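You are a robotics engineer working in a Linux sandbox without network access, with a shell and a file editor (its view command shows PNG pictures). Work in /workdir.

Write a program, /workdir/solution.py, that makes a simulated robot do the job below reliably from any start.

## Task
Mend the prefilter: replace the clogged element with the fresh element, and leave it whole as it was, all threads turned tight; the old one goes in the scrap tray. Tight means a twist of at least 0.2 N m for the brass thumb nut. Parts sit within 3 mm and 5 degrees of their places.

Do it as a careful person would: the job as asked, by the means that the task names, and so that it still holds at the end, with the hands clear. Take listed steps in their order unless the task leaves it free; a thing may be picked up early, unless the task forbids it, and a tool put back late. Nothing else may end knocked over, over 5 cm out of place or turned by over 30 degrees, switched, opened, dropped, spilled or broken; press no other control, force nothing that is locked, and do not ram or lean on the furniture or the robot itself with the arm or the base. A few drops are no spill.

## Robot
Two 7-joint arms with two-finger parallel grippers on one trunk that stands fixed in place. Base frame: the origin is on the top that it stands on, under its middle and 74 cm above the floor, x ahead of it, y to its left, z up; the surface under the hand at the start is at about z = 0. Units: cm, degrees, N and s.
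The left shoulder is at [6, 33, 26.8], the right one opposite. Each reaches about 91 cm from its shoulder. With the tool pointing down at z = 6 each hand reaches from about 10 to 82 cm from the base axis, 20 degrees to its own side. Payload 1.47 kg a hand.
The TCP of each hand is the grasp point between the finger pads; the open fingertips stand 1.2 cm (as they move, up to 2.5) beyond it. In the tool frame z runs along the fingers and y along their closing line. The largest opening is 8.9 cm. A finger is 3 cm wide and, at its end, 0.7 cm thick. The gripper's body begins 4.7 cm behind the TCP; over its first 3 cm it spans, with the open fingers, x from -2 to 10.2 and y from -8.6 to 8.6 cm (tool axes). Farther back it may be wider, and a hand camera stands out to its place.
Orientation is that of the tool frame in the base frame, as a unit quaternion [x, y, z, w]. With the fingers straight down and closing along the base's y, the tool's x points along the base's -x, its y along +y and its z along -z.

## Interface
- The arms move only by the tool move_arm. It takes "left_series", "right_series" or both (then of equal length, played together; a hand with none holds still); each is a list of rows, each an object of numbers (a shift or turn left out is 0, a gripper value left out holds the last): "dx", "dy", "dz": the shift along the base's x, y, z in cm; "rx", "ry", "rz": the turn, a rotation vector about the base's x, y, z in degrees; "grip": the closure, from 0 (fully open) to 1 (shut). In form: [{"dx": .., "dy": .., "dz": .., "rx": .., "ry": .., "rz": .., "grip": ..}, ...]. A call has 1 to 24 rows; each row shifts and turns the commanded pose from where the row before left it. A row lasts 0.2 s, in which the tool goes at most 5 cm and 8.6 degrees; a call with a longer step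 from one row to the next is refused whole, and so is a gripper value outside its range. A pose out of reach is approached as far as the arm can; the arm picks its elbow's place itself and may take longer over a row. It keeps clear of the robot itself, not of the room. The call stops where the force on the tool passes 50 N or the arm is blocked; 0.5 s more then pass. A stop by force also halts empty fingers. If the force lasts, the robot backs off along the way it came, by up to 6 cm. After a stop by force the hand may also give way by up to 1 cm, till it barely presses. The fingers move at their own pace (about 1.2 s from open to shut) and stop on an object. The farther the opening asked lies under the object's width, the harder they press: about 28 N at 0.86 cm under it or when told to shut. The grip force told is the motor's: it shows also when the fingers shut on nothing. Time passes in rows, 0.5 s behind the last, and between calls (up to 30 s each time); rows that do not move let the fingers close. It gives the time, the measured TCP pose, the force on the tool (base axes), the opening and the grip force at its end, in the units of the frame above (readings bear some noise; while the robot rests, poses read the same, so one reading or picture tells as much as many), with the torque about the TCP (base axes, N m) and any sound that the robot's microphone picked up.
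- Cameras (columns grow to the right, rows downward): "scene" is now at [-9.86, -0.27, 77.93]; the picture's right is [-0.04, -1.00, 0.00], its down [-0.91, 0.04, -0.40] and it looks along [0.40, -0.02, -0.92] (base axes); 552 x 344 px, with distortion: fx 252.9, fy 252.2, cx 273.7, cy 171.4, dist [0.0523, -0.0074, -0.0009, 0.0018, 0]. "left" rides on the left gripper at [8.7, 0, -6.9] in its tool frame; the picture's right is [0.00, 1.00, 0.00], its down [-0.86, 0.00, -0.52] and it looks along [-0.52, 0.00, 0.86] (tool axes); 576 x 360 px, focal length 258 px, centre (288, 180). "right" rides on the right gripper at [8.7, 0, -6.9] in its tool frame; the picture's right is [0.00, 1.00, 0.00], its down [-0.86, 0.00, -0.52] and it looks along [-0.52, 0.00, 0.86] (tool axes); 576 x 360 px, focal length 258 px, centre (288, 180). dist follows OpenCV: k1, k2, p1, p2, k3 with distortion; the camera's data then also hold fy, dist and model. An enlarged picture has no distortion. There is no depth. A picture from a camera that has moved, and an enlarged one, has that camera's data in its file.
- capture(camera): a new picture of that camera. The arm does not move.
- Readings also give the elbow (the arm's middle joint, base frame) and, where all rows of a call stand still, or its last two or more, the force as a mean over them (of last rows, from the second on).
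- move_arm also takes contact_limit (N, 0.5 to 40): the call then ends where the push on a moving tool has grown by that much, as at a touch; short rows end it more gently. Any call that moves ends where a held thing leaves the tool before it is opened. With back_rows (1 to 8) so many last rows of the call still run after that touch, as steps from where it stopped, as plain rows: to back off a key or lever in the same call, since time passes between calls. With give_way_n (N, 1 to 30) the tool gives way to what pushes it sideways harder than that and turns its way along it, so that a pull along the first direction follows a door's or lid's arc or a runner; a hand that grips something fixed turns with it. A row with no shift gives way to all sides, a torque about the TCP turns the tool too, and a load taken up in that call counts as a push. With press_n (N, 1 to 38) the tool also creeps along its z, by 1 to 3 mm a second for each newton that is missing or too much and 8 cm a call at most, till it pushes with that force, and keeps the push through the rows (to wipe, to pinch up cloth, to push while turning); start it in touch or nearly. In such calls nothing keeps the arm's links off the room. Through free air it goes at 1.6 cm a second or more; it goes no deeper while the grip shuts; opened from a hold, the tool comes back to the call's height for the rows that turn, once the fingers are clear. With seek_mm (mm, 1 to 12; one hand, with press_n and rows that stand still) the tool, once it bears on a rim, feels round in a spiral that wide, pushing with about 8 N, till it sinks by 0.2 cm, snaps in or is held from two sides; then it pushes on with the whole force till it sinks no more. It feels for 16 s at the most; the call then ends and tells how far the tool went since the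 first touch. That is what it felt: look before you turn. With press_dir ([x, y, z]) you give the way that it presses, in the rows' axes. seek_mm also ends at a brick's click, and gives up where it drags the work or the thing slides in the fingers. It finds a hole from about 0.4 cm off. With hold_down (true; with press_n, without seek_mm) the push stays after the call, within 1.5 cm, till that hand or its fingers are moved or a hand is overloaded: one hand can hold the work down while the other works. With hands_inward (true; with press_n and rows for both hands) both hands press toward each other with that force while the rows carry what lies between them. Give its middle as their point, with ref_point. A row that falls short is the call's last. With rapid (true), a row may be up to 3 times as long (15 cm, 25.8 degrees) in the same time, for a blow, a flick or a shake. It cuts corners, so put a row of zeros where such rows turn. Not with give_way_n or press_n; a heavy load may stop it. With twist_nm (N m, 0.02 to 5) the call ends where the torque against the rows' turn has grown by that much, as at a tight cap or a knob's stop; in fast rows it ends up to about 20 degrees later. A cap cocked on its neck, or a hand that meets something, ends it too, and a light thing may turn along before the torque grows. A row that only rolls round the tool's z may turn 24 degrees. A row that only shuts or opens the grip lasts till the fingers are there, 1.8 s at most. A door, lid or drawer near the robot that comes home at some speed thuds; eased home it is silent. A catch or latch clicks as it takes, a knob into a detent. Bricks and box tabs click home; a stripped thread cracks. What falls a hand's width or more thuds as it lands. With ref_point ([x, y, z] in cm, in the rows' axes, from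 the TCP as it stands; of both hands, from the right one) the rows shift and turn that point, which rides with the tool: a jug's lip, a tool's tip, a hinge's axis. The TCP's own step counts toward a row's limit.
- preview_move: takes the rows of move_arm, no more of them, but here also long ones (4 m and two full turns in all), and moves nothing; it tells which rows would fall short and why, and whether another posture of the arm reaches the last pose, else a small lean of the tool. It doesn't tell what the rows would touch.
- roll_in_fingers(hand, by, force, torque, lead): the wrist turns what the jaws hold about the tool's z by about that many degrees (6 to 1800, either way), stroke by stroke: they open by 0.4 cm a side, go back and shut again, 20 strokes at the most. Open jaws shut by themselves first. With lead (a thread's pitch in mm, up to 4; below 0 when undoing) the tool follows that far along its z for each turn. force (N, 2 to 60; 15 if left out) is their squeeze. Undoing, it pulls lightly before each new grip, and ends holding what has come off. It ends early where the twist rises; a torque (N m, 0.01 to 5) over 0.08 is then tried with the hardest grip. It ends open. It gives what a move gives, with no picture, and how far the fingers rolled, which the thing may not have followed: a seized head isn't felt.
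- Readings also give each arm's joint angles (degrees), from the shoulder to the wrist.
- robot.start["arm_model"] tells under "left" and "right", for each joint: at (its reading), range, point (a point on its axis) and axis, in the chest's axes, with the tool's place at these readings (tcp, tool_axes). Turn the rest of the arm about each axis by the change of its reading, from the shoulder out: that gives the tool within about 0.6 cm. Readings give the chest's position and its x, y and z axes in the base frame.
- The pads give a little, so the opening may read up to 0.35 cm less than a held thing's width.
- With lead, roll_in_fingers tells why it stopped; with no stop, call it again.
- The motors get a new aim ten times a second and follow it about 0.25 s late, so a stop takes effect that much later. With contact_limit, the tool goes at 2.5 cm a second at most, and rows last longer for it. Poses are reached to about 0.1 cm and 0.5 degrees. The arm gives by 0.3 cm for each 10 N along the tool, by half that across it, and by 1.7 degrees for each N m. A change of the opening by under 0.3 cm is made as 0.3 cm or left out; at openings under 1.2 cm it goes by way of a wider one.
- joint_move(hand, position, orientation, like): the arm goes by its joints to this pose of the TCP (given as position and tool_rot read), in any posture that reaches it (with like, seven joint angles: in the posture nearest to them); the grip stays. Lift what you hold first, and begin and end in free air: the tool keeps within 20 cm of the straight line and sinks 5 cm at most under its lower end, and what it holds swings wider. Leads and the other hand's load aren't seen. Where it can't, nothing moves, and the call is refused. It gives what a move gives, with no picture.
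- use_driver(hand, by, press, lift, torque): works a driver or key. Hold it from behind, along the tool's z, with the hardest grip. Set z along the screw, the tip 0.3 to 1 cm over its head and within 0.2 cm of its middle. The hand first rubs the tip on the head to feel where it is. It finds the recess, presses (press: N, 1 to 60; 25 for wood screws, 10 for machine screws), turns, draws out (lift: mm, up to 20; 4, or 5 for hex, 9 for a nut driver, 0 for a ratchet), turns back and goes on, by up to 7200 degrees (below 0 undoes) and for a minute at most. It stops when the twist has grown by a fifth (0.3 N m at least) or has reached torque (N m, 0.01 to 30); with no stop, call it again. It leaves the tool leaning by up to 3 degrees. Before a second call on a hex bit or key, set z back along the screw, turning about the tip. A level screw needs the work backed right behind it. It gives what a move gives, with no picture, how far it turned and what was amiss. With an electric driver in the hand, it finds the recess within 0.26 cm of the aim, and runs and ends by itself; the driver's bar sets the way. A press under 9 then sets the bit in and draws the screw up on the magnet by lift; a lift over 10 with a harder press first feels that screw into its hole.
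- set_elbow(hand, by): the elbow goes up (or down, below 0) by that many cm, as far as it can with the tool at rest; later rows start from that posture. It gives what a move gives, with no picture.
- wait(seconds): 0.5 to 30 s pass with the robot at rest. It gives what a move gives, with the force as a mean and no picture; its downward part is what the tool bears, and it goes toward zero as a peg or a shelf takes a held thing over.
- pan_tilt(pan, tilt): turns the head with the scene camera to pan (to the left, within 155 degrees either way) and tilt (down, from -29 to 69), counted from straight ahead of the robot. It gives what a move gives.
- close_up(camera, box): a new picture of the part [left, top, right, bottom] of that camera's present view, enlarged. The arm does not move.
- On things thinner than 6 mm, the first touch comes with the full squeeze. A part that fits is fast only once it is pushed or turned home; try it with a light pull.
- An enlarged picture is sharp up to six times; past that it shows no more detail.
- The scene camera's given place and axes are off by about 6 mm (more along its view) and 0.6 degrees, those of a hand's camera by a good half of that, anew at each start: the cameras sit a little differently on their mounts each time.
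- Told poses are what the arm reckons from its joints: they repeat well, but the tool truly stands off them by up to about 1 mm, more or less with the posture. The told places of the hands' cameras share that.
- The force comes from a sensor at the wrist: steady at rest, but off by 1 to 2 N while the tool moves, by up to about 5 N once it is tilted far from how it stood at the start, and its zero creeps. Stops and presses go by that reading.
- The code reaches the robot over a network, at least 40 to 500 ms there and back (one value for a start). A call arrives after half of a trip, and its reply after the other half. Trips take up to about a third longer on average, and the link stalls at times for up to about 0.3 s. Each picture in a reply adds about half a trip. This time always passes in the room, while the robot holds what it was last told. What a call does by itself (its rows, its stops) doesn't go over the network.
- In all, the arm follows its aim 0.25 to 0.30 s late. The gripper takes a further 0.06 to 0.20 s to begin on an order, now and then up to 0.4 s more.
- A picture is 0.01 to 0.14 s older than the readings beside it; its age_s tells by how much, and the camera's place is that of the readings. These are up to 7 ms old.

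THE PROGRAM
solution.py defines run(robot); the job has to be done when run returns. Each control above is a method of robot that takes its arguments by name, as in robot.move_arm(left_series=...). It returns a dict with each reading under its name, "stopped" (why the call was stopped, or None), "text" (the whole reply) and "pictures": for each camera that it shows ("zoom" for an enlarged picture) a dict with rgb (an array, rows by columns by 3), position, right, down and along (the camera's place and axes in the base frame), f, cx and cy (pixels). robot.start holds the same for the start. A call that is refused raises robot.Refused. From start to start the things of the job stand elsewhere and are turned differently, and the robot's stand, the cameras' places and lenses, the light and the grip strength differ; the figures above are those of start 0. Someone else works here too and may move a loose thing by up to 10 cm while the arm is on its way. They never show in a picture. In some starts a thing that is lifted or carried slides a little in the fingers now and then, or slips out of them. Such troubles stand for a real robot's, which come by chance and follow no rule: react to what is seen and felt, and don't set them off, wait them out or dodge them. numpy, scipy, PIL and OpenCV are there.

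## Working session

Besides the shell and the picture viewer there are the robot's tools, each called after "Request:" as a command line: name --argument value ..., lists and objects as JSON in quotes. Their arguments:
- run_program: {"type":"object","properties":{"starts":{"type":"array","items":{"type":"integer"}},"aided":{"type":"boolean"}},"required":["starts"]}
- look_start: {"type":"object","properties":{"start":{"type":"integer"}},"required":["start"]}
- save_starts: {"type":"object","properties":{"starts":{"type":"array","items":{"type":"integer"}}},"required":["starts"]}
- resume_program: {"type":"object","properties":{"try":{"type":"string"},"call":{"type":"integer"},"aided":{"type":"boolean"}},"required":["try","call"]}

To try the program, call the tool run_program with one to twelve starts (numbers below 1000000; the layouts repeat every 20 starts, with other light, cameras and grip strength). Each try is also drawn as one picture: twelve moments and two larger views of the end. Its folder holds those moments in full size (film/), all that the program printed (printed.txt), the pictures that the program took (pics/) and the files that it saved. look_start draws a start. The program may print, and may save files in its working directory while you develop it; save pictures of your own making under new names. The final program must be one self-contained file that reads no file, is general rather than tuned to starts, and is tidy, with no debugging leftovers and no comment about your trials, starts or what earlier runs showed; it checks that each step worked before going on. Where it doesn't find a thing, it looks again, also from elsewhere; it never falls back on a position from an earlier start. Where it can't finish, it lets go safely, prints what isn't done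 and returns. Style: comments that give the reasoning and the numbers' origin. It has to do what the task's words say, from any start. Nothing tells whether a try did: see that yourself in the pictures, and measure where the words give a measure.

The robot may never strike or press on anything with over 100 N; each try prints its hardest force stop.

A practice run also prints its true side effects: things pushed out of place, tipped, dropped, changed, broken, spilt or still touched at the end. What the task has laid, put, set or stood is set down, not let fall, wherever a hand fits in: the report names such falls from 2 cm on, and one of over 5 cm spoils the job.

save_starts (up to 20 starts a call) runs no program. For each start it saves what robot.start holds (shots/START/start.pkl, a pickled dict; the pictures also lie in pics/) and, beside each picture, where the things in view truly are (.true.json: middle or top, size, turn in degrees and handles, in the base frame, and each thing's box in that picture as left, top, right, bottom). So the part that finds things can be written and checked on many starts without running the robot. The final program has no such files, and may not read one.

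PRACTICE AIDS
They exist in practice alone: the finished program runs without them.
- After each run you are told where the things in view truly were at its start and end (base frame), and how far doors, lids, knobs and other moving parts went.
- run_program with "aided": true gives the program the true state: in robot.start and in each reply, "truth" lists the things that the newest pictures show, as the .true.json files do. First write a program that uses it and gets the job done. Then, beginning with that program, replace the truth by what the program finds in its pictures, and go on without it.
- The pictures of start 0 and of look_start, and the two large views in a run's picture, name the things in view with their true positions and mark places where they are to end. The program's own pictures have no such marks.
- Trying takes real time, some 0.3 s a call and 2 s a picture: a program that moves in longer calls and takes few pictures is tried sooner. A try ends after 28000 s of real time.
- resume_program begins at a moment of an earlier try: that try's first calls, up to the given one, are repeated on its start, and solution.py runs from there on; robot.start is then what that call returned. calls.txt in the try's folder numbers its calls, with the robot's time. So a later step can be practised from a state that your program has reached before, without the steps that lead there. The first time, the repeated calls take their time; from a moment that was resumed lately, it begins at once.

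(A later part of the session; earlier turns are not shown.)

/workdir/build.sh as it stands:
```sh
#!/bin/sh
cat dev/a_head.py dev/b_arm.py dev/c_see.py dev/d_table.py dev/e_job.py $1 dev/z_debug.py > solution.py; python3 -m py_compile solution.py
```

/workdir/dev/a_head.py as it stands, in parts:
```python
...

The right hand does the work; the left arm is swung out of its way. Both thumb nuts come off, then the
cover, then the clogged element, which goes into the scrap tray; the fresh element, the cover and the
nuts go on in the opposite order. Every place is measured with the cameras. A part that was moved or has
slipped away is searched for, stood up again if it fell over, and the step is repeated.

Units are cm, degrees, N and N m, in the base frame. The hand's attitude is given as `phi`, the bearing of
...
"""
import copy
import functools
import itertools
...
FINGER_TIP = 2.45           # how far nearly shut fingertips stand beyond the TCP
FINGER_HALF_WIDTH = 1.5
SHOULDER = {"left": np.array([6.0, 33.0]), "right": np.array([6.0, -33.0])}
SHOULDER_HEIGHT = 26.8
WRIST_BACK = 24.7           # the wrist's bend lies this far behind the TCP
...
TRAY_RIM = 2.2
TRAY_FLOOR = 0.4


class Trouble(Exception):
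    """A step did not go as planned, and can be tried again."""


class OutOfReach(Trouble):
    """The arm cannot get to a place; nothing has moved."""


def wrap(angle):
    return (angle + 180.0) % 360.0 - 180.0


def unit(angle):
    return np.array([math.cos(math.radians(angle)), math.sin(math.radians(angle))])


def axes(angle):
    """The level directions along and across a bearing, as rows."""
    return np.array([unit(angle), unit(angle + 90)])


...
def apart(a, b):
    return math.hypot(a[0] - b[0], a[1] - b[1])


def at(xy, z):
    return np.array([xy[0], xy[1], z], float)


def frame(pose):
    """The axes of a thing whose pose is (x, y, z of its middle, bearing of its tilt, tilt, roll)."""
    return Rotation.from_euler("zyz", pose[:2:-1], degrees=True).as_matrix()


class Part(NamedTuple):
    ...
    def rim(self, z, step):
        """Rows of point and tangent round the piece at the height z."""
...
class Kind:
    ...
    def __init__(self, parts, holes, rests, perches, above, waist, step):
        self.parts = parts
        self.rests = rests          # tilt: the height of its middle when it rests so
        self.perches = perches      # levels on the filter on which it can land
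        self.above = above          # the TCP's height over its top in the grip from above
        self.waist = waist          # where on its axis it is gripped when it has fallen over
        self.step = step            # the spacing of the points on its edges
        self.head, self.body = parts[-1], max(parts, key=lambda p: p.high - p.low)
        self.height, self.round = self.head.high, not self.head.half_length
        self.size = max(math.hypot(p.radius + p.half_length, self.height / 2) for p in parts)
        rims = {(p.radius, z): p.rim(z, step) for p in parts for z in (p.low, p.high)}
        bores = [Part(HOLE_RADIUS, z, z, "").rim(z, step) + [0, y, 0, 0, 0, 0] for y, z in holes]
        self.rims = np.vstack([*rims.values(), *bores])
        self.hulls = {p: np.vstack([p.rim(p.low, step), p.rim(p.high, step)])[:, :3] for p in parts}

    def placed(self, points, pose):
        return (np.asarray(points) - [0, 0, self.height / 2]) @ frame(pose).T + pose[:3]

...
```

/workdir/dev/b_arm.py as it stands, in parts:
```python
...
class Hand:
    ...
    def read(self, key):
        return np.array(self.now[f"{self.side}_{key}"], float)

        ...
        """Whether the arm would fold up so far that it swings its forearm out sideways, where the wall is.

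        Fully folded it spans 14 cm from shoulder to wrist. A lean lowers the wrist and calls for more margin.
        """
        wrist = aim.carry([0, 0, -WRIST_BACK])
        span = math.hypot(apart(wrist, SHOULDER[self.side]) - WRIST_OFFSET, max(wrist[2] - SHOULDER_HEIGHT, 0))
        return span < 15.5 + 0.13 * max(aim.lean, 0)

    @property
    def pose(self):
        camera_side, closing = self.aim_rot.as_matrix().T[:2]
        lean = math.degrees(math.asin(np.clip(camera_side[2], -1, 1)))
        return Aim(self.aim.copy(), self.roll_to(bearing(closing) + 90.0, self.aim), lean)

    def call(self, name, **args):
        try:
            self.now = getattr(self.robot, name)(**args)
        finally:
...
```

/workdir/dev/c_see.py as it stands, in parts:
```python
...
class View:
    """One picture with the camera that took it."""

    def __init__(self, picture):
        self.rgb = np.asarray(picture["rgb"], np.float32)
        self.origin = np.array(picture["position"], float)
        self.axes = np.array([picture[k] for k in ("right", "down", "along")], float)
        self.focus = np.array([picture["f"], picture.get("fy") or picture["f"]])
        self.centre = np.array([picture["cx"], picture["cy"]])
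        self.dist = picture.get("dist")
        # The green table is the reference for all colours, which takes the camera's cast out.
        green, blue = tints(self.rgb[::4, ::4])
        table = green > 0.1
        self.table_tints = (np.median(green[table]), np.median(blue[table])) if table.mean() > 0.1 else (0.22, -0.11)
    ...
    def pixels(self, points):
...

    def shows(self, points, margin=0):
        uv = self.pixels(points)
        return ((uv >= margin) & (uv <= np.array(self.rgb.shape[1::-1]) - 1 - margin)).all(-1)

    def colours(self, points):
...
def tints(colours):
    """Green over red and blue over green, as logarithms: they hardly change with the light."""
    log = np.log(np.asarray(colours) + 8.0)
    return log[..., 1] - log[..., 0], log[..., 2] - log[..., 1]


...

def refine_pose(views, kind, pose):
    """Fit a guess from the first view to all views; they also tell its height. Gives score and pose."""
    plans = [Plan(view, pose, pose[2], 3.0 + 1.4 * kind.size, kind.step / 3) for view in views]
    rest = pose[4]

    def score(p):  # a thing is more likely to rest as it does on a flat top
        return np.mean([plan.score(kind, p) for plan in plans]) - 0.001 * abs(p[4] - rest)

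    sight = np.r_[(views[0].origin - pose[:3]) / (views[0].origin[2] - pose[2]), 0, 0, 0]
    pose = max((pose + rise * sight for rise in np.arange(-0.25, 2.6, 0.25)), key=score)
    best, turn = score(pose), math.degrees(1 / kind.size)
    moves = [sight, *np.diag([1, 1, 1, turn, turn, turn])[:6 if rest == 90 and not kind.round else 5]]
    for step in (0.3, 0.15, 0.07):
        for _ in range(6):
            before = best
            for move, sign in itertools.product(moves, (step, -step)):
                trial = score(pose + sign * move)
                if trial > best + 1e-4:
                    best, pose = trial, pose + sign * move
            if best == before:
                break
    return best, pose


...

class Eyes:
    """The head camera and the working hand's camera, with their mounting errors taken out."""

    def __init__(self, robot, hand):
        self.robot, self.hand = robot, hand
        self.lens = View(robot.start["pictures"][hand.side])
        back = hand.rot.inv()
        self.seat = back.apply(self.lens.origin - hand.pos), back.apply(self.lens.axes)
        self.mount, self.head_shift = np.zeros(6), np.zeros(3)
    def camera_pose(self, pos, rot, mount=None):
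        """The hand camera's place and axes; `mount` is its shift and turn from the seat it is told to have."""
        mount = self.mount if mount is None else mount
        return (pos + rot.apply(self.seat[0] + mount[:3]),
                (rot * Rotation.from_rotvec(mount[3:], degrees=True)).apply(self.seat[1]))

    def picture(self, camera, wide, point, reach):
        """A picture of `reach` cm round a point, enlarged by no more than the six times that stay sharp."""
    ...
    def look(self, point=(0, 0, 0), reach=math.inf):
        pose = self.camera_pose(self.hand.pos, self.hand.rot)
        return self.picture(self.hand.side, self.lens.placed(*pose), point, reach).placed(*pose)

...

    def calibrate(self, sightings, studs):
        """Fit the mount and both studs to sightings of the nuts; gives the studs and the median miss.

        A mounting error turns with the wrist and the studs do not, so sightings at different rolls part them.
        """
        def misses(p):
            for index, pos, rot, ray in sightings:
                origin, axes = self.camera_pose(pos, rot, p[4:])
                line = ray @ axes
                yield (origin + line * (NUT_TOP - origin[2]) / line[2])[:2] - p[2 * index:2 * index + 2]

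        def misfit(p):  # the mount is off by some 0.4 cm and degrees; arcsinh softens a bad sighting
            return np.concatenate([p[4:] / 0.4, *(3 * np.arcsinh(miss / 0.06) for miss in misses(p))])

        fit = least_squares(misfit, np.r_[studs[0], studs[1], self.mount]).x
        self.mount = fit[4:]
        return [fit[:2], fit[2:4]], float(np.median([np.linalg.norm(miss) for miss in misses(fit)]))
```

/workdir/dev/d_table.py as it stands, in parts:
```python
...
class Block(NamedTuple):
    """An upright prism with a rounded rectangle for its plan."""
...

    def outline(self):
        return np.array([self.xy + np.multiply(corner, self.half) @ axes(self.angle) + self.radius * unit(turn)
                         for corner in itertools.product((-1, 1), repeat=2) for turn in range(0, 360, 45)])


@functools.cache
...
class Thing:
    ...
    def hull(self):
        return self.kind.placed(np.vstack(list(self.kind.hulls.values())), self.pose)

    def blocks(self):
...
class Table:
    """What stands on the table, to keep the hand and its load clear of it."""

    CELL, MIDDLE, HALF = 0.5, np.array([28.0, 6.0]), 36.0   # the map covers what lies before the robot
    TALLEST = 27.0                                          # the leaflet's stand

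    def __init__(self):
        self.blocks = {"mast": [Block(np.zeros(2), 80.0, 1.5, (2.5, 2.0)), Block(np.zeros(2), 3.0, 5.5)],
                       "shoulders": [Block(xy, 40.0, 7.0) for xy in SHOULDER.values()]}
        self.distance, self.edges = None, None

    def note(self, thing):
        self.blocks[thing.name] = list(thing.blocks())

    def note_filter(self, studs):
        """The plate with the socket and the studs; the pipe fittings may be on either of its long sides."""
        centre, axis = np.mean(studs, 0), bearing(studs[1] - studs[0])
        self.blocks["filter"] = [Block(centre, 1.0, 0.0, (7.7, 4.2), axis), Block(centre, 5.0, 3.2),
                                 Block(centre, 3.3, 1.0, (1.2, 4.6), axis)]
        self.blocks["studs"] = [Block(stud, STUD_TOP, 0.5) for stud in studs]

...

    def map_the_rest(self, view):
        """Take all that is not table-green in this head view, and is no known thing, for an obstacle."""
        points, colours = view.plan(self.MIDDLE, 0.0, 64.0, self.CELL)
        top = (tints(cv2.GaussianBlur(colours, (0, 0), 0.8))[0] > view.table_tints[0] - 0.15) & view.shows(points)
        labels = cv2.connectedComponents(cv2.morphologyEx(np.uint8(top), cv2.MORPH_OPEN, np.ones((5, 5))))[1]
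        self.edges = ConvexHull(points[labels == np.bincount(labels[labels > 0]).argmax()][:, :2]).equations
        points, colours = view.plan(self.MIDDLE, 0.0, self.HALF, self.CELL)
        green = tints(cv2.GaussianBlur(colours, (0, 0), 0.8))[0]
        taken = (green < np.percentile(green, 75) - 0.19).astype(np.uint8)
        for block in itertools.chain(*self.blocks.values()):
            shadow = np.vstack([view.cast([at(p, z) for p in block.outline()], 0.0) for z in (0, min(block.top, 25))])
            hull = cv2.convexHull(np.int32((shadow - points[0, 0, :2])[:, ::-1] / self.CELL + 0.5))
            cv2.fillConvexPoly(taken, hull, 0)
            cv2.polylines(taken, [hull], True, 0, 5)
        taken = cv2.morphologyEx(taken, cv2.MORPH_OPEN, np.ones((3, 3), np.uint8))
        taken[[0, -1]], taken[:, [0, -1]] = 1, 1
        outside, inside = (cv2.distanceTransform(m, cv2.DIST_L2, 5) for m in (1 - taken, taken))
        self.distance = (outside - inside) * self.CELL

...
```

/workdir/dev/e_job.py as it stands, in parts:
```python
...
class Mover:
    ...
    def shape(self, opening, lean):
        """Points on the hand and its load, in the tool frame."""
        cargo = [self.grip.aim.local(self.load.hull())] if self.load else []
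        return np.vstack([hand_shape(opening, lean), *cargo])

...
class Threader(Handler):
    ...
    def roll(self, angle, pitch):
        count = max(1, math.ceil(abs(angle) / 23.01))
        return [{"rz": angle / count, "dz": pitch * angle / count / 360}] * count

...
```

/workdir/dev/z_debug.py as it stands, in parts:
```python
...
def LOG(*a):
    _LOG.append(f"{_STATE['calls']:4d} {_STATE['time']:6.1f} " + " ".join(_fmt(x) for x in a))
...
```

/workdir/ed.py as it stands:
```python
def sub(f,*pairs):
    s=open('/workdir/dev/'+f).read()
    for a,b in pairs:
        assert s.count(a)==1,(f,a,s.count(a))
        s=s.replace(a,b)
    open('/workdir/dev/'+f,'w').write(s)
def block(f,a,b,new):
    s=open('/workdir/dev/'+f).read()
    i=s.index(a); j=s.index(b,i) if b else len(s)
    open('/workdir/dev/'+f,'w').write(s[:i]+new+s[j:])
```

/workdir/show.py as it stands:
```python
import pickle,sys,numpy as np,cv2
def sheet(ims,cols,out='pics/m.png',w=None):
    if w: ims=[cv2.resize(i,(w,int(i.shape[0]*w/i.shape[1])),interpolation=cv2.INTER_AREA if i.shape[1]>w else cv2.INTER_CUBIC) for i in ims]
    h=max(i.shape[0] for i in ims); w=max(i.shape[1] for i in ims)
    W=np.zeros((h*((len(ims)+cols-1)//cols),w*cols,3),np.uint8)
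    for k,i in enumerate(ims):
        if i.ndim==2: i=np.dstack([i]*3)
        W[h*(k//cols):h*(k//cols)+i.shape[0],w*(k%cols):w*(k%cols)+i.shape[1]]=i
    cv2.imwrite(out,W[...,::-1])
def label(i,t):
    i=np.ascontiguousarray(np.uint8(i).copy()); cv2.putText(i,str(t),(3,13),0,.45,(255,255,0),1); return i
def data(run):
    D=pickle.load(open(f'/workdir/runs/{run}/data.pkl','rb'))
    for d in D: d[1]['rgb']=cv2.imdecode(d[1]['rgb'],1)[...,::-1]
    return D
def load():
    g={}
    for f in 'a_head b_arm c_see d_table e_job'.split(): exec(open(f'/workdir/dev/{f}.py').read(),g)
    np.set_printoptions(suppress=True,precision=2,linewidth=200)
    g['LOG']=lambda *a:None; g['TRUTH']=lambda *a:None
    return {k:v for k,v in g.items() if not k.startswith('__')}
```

View /workdir/pics/m.png

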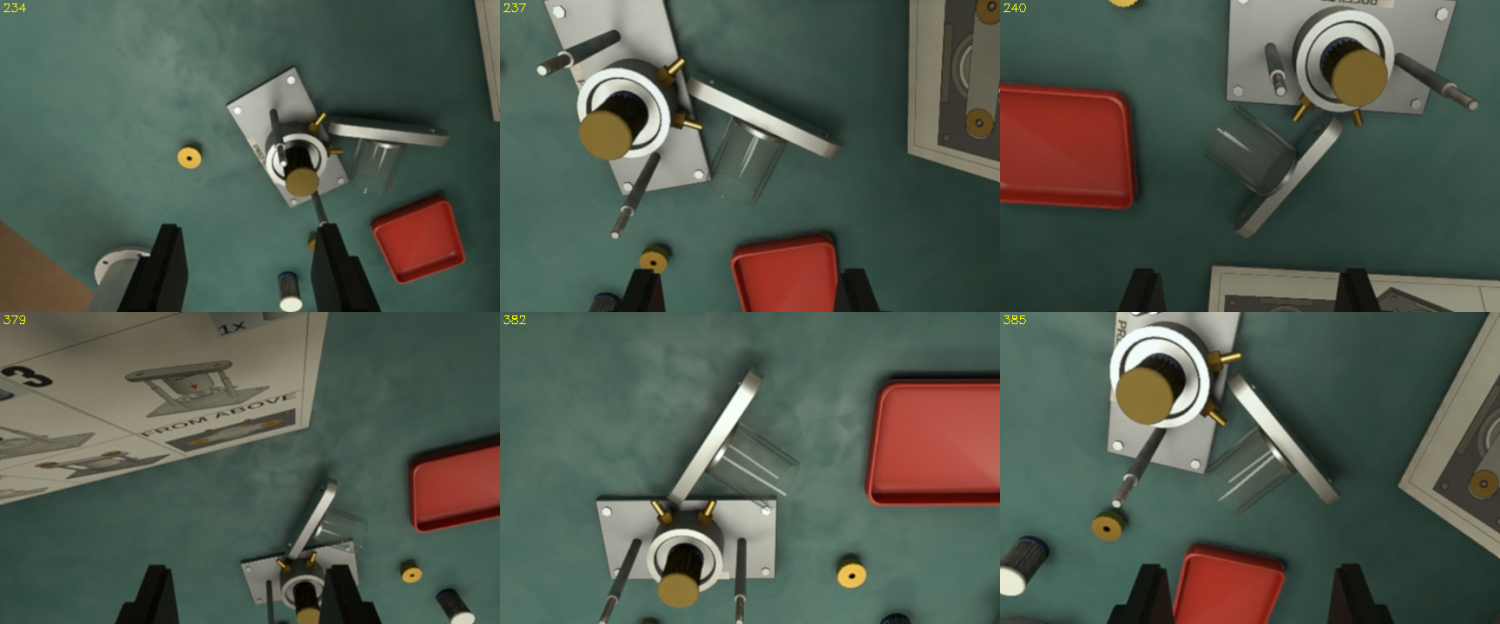

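```bash
cd /workdir; cat > t1.py <<'E'
from show import *
import json,glob
globals().update(load())
ims=[]
for s in (1,10,15,16):
    S=pickle.load(open(f'shots/{s}/start.pkl','rb')); v=View(S['pictures']['scene'])
    T=json.load(open(f'shots/{s}/pics/000_scene.true.json')); T=T if isinstance(T,list) else T['things']
    t=[t for t in T if 'leaf' in t['name']][0]
    A=axes(t['yaw']); c=np.array(t['centre'][:2])
    im=cv2.resize(np.uint8(v.rgb),None,fx=3,fy=3,interpolation=cv2.INTER_CUBIC)
    for quad,col in (([(-21,-9.65,0),(21,-9.65,0),(21,3.8,26.5),(-21,3.8,26.5)],(255,0,0)),([(-21,-9.65,0),(21,-9.65,0),(21,9.65,0),(-21,9.65,0)],(0,255,255))):
        P=np.array([at(c+np.array(q[:2])@A,q[2]) for q in quad])
        cv2.polylines(im,[np.int32(v.pixels(P)*3+1)],True,col,1)
    b=t['box']; x0=max(0,3*b[0]-60); ims.append(im[0:520,x0:x0+520])
sheet(ims,2)
E
python3 t1.py
```

```text
(no output)
```

View /workdir/pics/m.png

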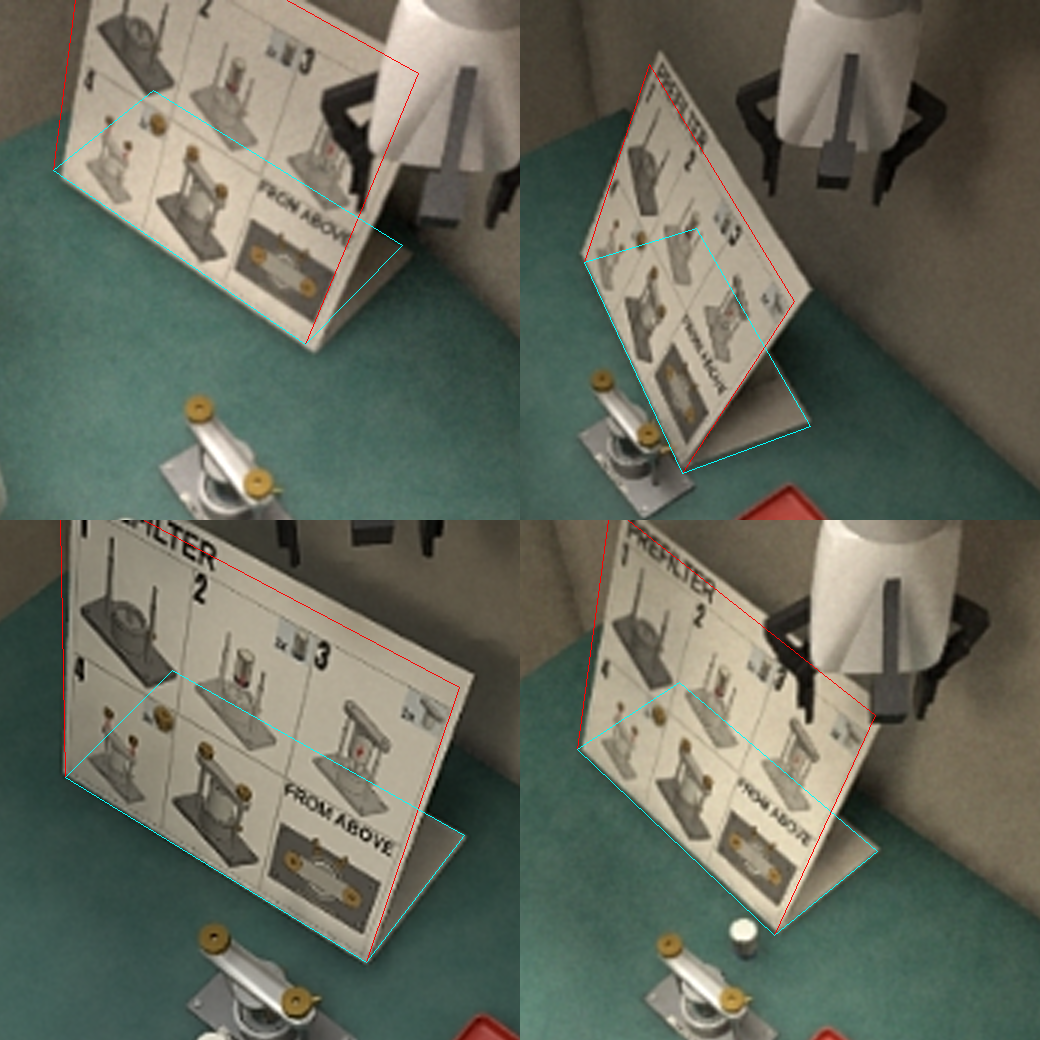

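```bash
cd /workdir; mkdir -p old/dev_v2; cp dev/*.py old/dev_v2/; cat ed.py; cat > e1.py <<'E'
from ed import *
sub('a_head.py',
("import copy\n","import contextlib\nimport copy\n"),
("""The right hand does the work; the left arm is swung out of its way. Both thumb nuts come off, then the
cover, then the clogged element, which goes into the scrap tray; the fresh element, the cover and the
nuts go on in the opposite order. Every place is measured with the cameras. A part that was moved or has
slipped away is searched for, stood up again if it fell over, and the step is repeated.
""","""Both thumb nuts come off, then the cover, then the clogged element, which goes into the scrap tray; the
fresh element, the cover and the nuts go on in the opposite order. Every place is measured with the cameras.
A part that was moved or has slipped away is searched for, stood up again if it fell over, and the step is
repeated. The right hand does the work; the left one only fetches what has rolled out of the right one's reach.
"""),
("FINGER_HALF_WIDTH = 1.5\n","FINGER_HALF_WIDTH = 1.5\nCAMERA = (8.7, 0.0, -6.9)   # in the tool frame\n"),
("""TRAY_FLOOR = 0.4
""","""TRAY_FLOOR = 0.4
LEAFLET_HALF = np.array([21.0, 9.65])   # the foot of the leaflet's stand
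LEAFLET_TOP = 26.5
LEAFLET_LEAN = 15.3                     # the board rises from the foot's front edge, and ends this far back
"""),
('''class OutOfReach(Trouble):
    """The arm cannot get to a place; nothing has moved."""
''','''class OutOfReach(Trouble):
    """The arm cannot get to a place; nothing has moved."""


class Lost(Trouble):
    """A thing was searched for everywhere, in vain."""
'''),
('''def frame(pose):''','''def cheapest(options):
    """The items of (cost, item) pairs, by rising cost."""
    return [item for _, item in sorted(options, key=lambda option: option[0])]


def frame(pose):'''),
('''        self.hulls = {p: np.vstack([p.rim(p.low, step), p.rim(p.high, step)])[:, :3] for p in parts}
''','''        self.hulls = {p: np.vstack([p.rim(p.low, step), p.rim(p.high, step)])[:, :3] for p in parts}
        self.hull = np.vstack(list(self.hulls.values()))
'''),
)
sub('b_arm.py',
('''    @property
    def pose(self):''','''    def awkward(self, xy, slack):
        """By how much a place is too near or too far for an upright grip, or lies behind the head's mast."""
        shoulder = SHOULDER[self.side]
        radius, to_mast = apart(xy, shoulder), np.linalg.norm(np.linspace(shoulder, xy[:2], 30), axis=1).min()
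        return max(0.0, 24.0 - slack - radius, radius - 68.0 - slack, 13.0 - slack - to_mast)

    @property
    def pose(self):'''))
sub('c_see.py',
('''    """One picture with the camera that took it."""

    def __init__(self, picture):
        self.rgb = np.asarray(picture["rgb"], np.float32)
''','''    """One picture with the camera that took it. What it shows on the `screens` (flat quadrangles) is ignored."""

    def __init__(self, picture, screens):
        self.rgb, self.screens = np.asarray(picture["rgb"], np.float32), screens
'''),
('''    def shows(self, points, margin=0):
        uv = self.pixels(points)
        return ((uv >= margin) & (uv <= np.array(self.rgb.shape[1::-1]) - 1 - margin)).all(-1)
''','''    def shows(self, points):
        uv = self.pixels(points)
        seen = ((uv >= 0) & (uv <= np.array(self.rgb.shape[1::-1]) - 1)).all(-1)
        for corners in self.screens:
            rays = corners - self.origin
            seen &= abs(np.sign((points - self.origin) @ np.cross(rays, np.roll(rays, 1, 0)).T).sum(-1)) < 4
        return seen
'''),
('''def refine_pose(views, kind, pose):
    """Fit a guess from the first view to all views; they also tell its height. Gives score and pose."""''',
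'''def refine_pose(views, kind, pose, doubt):
    """Fit a guess from the first view to all views, which tell its height. Gives its score less `doubt`, and it."""'''),
("for plan in plans]) - 0.001 * abs(p[4] - rest)","for plan in plans]) - doubt(kind, p) - 0.001 * abs(p[4] - rest)"),
)
s=open('dev/c_see.py').read()
s=s[:s.index('class Eyes:')]+'''def on_leaflet(stands, across, up):
    """Points of the leaflet's board for stands at (x, y, bearing); -1 and 1 are the board's edges."""
    turn = np.exp(1j * np.radians(stands[..., 2:]))
    plan = turn * (across * LEAFLET_HALF[0] + 1j * ((up + 1) / 2 * LEAFLET_LEAN - LEAFLET_HALF[1]))
    return np.stack(np.broadcast_arrays(stands[..., :1] + plan.real, stands[..., 1:2] + plan.imag,
                                        (up + 1) / 2 * LEAFLET_TOP), -1)


def find_leaflet(view, xy):
    """The stand for which the board's outline is brightest against its surroundings, in a coarse and a fine search."""
    along, edge, best = np.tile(np.linspace(-0.9, 0.9, 7), 2), np.repeat([-1, 1], 7), np.array([*xy, 0.0])
    for half, step, margin in ((60.0, 2.5, 0.12), (3.0, 0.3, 0.04)):    # 3 degrees move its ends by 1 cm
        steps = np.arange(-half, half, step)
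        stands = best + np.array(list(itertools.product(steps, steps, 3 * steps)))
        scores = []
        for batch in np.array_split(stands, len(steps)):
            inside, outside = (on_leaflet(batch, np.r_[along, size * edge], np.r_[size * edge, along])
                               for size in (1 - margin, 1 + margin))
            contrast = np.log((view.colours(inside)[..., 0] + 20) / (view.colours(outside)[..., 0] + 20))
            scores.append((np.clip(contrast, -0.4, 0.4) * view.shows(outside)).mean(1))
        best = stands[np.argmax(scores)]
    return best


class Camera:
    def __init__(self, robot, name, screens):
        self.robot, self.name, self.screens = robot, name, screens

    def whole(self):
        return View(self.robot.capture(camera=self.name)["pictures"][self.name], self.screens)

    def part(self, wide, point, reach):
        """A picture of `reach` cm round a point, enlarged by no more than the six times that stay sharp."""
        height, width = wide.rgb.shape[:2]
        half = max(wide.focus[1] * reach / max((point - wide.origin) @ wide.axes[2], 1.0), height / 11.5)
        if half >= height / 2:
            return self.whole()
        half = np.array([half * width / height, half])
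        middle = np.clip(wide.pixels(point), half, [width, height] - half)
        box = [int(round(v)) for v in (*(middle - half), *(middle + half))]
        return View(self.robot.close_up(camera=self.name, box=box)["pictures"]["zoom"], self.screens)


class HeadCamera(Camera):
    """The scene camera. `shift` is how far it is off its given place."""

    def __init__(self, robot, screens):
        super().__init__(robot, "scene", screens)
        self.shift, self.wide = np.zeros(3), None

    def look(self, point=None, reach=None):
        if point is None:
            view = self.wide = self.whole()
        else:
            view = self.part(self.wide, point, reach)
        return view.placed(view.origin + self.shift, view.axes)


class HandCamera(Camera):
    """A hand's camera. `mount` is its shift and turn from the seat that it is told to have."""

    def __init__(self, robot, hand, screens):
        super().__init__(robot, hand.side, screens)
        self.hand, self.lens, back = hand, View(robot.start["pictures"][hand.side], screens), hand.rot.inv()
        self.seat, self.mount = (back.apply(self.lens.origin - hand.pos), back.apply(self.lens.axes)), np.zeros(6)

    def pose(self, pos, rot, mount):
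        return (pos + rot.apply(self.seat[0] + mount[:3]),
                (rot * Rotation.from_rotvec(mount[3:], degrees=True)).apply(self.seat[1]))

    def look(self, point, reach):
        pose = self.pose(self.hand.pos, self.hand.rot, self.mount)
        return self.part(self.lens.placed(*pose), point, reach).placed(*pose)

'''+s[s.index('    def calibrate('):].replace('self.camera_pose(','self.pose(')
open('dev/c_see.py','w').write(s)

sub('d_table.py',("        return self.kind.placed(np.vstack(list(self.kind.hulls.values())), self.pose)","        return self.kind.placed(self.kind.hull, self.pose)"),
('''    CELL, MIDDLE, HALF = 0.5, np.array([28.0, 6.0]), 36.0   # the map covers what lies before the robot
    TALLEST = 27.0                                          # the leaflet's stand
''','''    MIDDLE = np.array([28.0, 6.0])      # of the space between the arms that both reach well
'''),
("        self.distance, self.edges = None, None\n","        self.edges, self.screens = None, []\n"))
s=open('dev/d_table.py').read()
s=s[:s.index('    def map_the_rest')]+'''    def chart(self, view):
        """Note the table's edges and the leaflet's stand, as a flight of steps, from the head's view."""
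        self.screens.clear()
        points, colours = view.plan(self.MIDDLE, 0.0, 64.0, 0.5)
        top = (tints(cv2.GaussianBlur(colours, (0, 0), 0.8))[0] > view.table_tints[0] - 0.15) & view.shows(points)
        labels = cv2.connectedComponents(cv2.morphologyEx(np.uint8(top), cv2.MORPH_OPEN, np.ones((5, 5))))[1]
        self.edges = ConvexHull(points[labels == np.bincount(labels[labels > 0]).argmax()][:, :2]).equations
        stand = find_leaflet(view, self.MIDDLE)
        xy, angle, corners = stand[:2], stand[2], np.array([(-1, -1), (1, -1), (1, 1), (-1, 1)])
        self.blocks["leaflet"] = [Block(xy + inset * unit(angle + 90), LEAFLET_TOP * (k + 1) / 8, 0.5,
                                        LEAFLET_HALF - [0, inset], angle)
                                  for k, inset in enumerate(np.arange(8) * LEAFLET_LEAN / 16)]
        # Its print shows the very parts that are looked for, so the board and its foot are screened off.
        self.screens += [on_leaflet(stand, *(1.05 * corners.T)),
                         np.c_[xy + corners * (LEAFLET_HALF + 0.8) @ axes(angle), np.zeros(4)]]
        LOG("leaflet", stand)

    def wall_gaps(self, points):
        """A wall may stand at any edge of the table. The edges are seen to about 1.5 cm."""
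        return -(points[:, :2] @ self.edges[:, :2].T + self.edges[:, 2]).max(1) - 1.5

    def gaps(self, points, but=()):
        """The gap from each point to anything but the things named."""
        gaps = [block.gap(points) for name, blocks in self.blocks.items() if name not in but for block in blocks]
        return np.min(gaps if "walls" in but else [*gaps, self.wall_gaps(points)], 0)

    def room(self, points, but=()):
        return float(self.gaps(points, but).min())

    def doubt(self, kind, pose):
        """What a match loses where a thing cannot rest: 0.1 for each cm that it floats, sinks in or is off the table."""
        hull = kind.placed(kind.hull, pose)
        floor, room = hull[:, 2].min(), self.room(hull, ("walls",))
        # The table's level is exact, whereas the blocks are up to 1 cm too big.
        return 0.1 * max(0.0, min(floor - 0.2, room - 0.6), -floor - 0.2, -room - 1.0, -self.wall_gaps(hull).min() - 3.0)

    def free_spots(self, thing, avoid):
        """Places to put a thing aside, each with a cost: best are near ones with room round them, in easy reach."""
        grid = self.MIDDLE + np.array(list(itertools.product(np.arange(-30, 30, 1.5), repeat=2)))
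        radius = max(part.radius + 0.7 * part.half_length for part in thing.kind.parts)
        gap = self.gaps(np.c_[grid, np.zeros(len(grid))]) - radius
        way, right = (np.linalg.norm(grid - xy, axis=1) for xy in (thing.xy, SHOULDER["right"]))
        awkward = np.maximum(right - 62, 0) + sum(
            np.maximum(least - np.linalg.norm(grid - xy, axis=1), 0)
            for xy, least in [(SHOULDER["left"], 24), ((0, 0), 21), (SHOULDER["right"], 32), *avoid])
        costs, spots = 0.1 * way - 0.4 * np.minimum(gap, 5.5) + 0.3 * awkward, []
        for k in np.argsort(costs):
            if len(spots) < 60 and gap[k] > 1.5 and right[k] < 66 and all(apart(grid[k], xy) > 2.5 for _, xy in spots):
                spots.append((costs[k], grid[k]))
        return spots

'''
s=s.replace('''
    def outline(self):
        return np.array([self.xy + np.multiply(corner, self.half) @ axes(self.angle) + self.radius * unit(turn)
                         for corner in itertools.product((-1, 1), repeat=2) for turn in range(0, 360, 45)])
''','')
s=s.replace("Block(centre, 5.0, 3.2)","Block(centre, 4.5, 3.2)")
open('dev/d_table.py','w').write(s)
E
python3 e1.py && cat > t1.py <<'E'
from show import *
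import json,glob,time
globals().update(load())
for s in range(19):
    S=pickle.load(open(f'shots/{s}/start.pkl','rb')); v=View(S['pictures']['scene'],[])
    T=json.load(open(f'shots/{s}/pics/000_scene.true.json')); T=T if isinstance(T,list) else T['things']
    t=[t for t in T if 'leaf' in t['name']][0]; t0=time.time()
    b=find_leaflet(v,Table.MIDDLE)
    print(s,b[:2]-t['centre'][:2],round(wrap(b[2]-t['yaw']),1),round(time.time()-t0,1),end=' | ')
E
python3 t1.py
```

```text
def sub(f,*pairs):
    s=open('/workdir/dev/'+f).read()
    for a,b in pairs:
        assert s.count(a)==1,(f,a,s.count(a))
        s=s.replace(a,b)
    open('/workdir/dev/'+f,'w').write(s)
def block(f,a,b,new):
    s=open('/workdir/dev/'+f).read()
    i=s.index(a); j=s.index(b,i) if b else len(s)
    open('/workdir/dev/'+f,'w').write(s[:i]+new+s[j:])
0 [0.4 1.7] 2.1 0.6 | 1 [-1.9 -1.8] 0.0 0.6 | 2 [-1.5  0.3] -0.2 0.6 | 3 [2.5 1. ] 0.0 0.5 | 4 [-0.2 -0. ] 1.0 0.5 | 5 [-59.9  37.4] 75.8 0.5 | 6 [-5.  -6.3] -130.8 0.6 | 7 [-0.3  0.6] -0.6 0.6 | 8 [-0.8  0.4] 0.6 0.6 | 9 [-0.6 -0.9] 0.2 0.6 | 10 [1.6 0.5] 0.8 0.6 | 11 [2.1 1.3] 0.4 0.6 | 12 [-0.2  2. ] 1.2 0.6 | 13 [-0.1  0.1] 0.1 0.7 | 14 [0.6 0.4] 1.2 0.6 | 15 [ 0.1 -0. ] -1.1 0.6 | 16 [ 0.  -0.4] 1.3 0.5 | 17 [ 1.1 -0.9] 0.4 0.5 | 18 [0.8 0.5] 0.3 0.5 | 
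```

```bash
cd /workdir; cat > e1.py <<'E'
from ed import *
block('c_see.py','def find_leaflet','class Camera','''def find_leaflet(view, xy, wall_gaps):
    """The stand on the table whose board is brightest against its surroundings, by a coarse and a fine search."""
    along, edge, best = np.tile(np.linspace(-0.9, 0.9, 7), 2), np.repeat([-1, 1], 7), np.array([*xy, 0.0])
    for half, step, margin in ((60.0, 2.0, 0.1), (3.0, 0.3, 0.04)):     # 3 degrees move its ends by 1 cm
        steps = np.arange(-half, half, step)
        stands = best + np.array(list(itertools.product(steps, steps, 3 * steps)))
        for end in on_leaflet(stands, np.array([-1, 1]), -1).swapaxes(0, 1):
            stands = np.where(wall_gaps(end)[:, None] > -6.0, stands, np.nan)
        stands, scores = stands[np.isfinite(stands[:, 0])], []
        for batch in np.array_split(stands, len(stands) // 5000 + 1):
            inside, outside = (on_leaflet(batch, np.r_[along, size * edge], np.r_[size * edge, along])
                               for size in (1 - margin, 1 + margin))
            contrast = np.log((view.colours(inside)[..., 0] + 20) / (view.colours(outside)[..., 0] + 20))
            scores += list((np.clip(contrast, -0.4, 0.4) * view.shows(outside)).mean(1))
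        best = stands[np.argmax(scores)]
    return best


''')
sub('c_see.py',('''        for end in on_leaflet(stands, np.array([-1, 1]), -1).swapaxes(0, 1):
            stands = np.where(wall_gaps(end)[:, None] > -6.0, stands, np.nan)
        stands, scores = stands[np.isfinite(stands[:, 0])], []
''','''        stands, scores = stands[wall_gaps(on_leaflet(stands, np.array([-1, 1]), -1)).min(1) > -6.0], []
'''))
sub('d_table.py',("find_leaflet(view, self.MIDDLE)","find_leaflet(view, self.MIDDLE, self.wall_gaps)"),
("-(points[:, :2] @ self.edges[:, :2].T + self.edges[:, 2]).max(1) - 1.5","-(points[..., :2] @ self.edges[:, :2].T + self.edges[:, 2]).max(-1) - 1.5"))
E
python3 e1.py; cat > t1.py <<'E'
from show import *
import json,glob,time,re
g=load(); globals().update(g)
def true(s):
    T=json.load(open(f'shots/{s%20}/pics/000_scene.true.json')); T=T if isinstance(T,list) else T['things']
    return next((t for t in T if 'leaf' in t['name']),None)
def test(v,s):
    t=true(s); tb=Table(); tb.chart(View(v,tb.screens)); b=tb.blocks['leaflet'][0]
    if t: print(s,b.xy-t['centre'][:2],round(wrap(b.angle-t['yaw']),1),end=' | ')
for s in range(19): test(pickle.load(open(f'shots/{s}/start.pkl','rb'))['pictures']['scene'],s)
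print()
for r in sorted(glob.glob('runs/02[3-6]*')):
    D=data(r[5:]); p=D[0][1]; s=int(r.split('start')[1])
    l=[l for l in open(r+'/log.txt') if ' survey ' in l]
    if l: p['position']=p['position']+np.array(re.findall(r'\[(.*?)\]',l[0])[-1].split(),float)
    test(p,s)
E
python3 t1.py
```

```text
0 [-5.1 -1. ] 0.0 | 1 [-1.9 -1.8] 0.0 | 2 [-1.4  0.4] 0.1 | 3 [2.3 1.2] -0.6 | 4 [-0.4  0.2] 1.0 | 5 [-0.1 -0.8] 1.1 | 6 [ 0.3 -1. ] -2.7 | 7 [-0.2  0.6] 0.0 | 8 [-0.8  0.2] 0.9 | 9 [-0.3 -0.9] 0.8 | 10 [1.6 0.4] 0.8 | 11 [1.4 1.4] 1.0 | 12 [-0.1  2.1] 0.9 | 13 [-0.1  0.2] 0.1 | 14 [0.8 0.2] 1.5 | 15 [ 0.2 -0. ] -1.1 | 16 [ 0.1 -0.5] 1.0 | 17 [ 1.1 -1.2] 0.1 | 18 [0.8 0.5] 0.3 | 
0 [1.1 1.8] 0.9 | 0 [0.8 1.8] 0.9 | 0 [0.6 0.7] 0.9 | 3 [0.9 0.3] -0.6 | 1 [-0.5 -0.3] 0.0 | 10 [1.  0.4] 0.8 | 13 [ 0.2 -0.4] 0.1 | 15 [ 0.8 -0. ] -0.5 | 16 [0.  0.1] 1.0 | 
```

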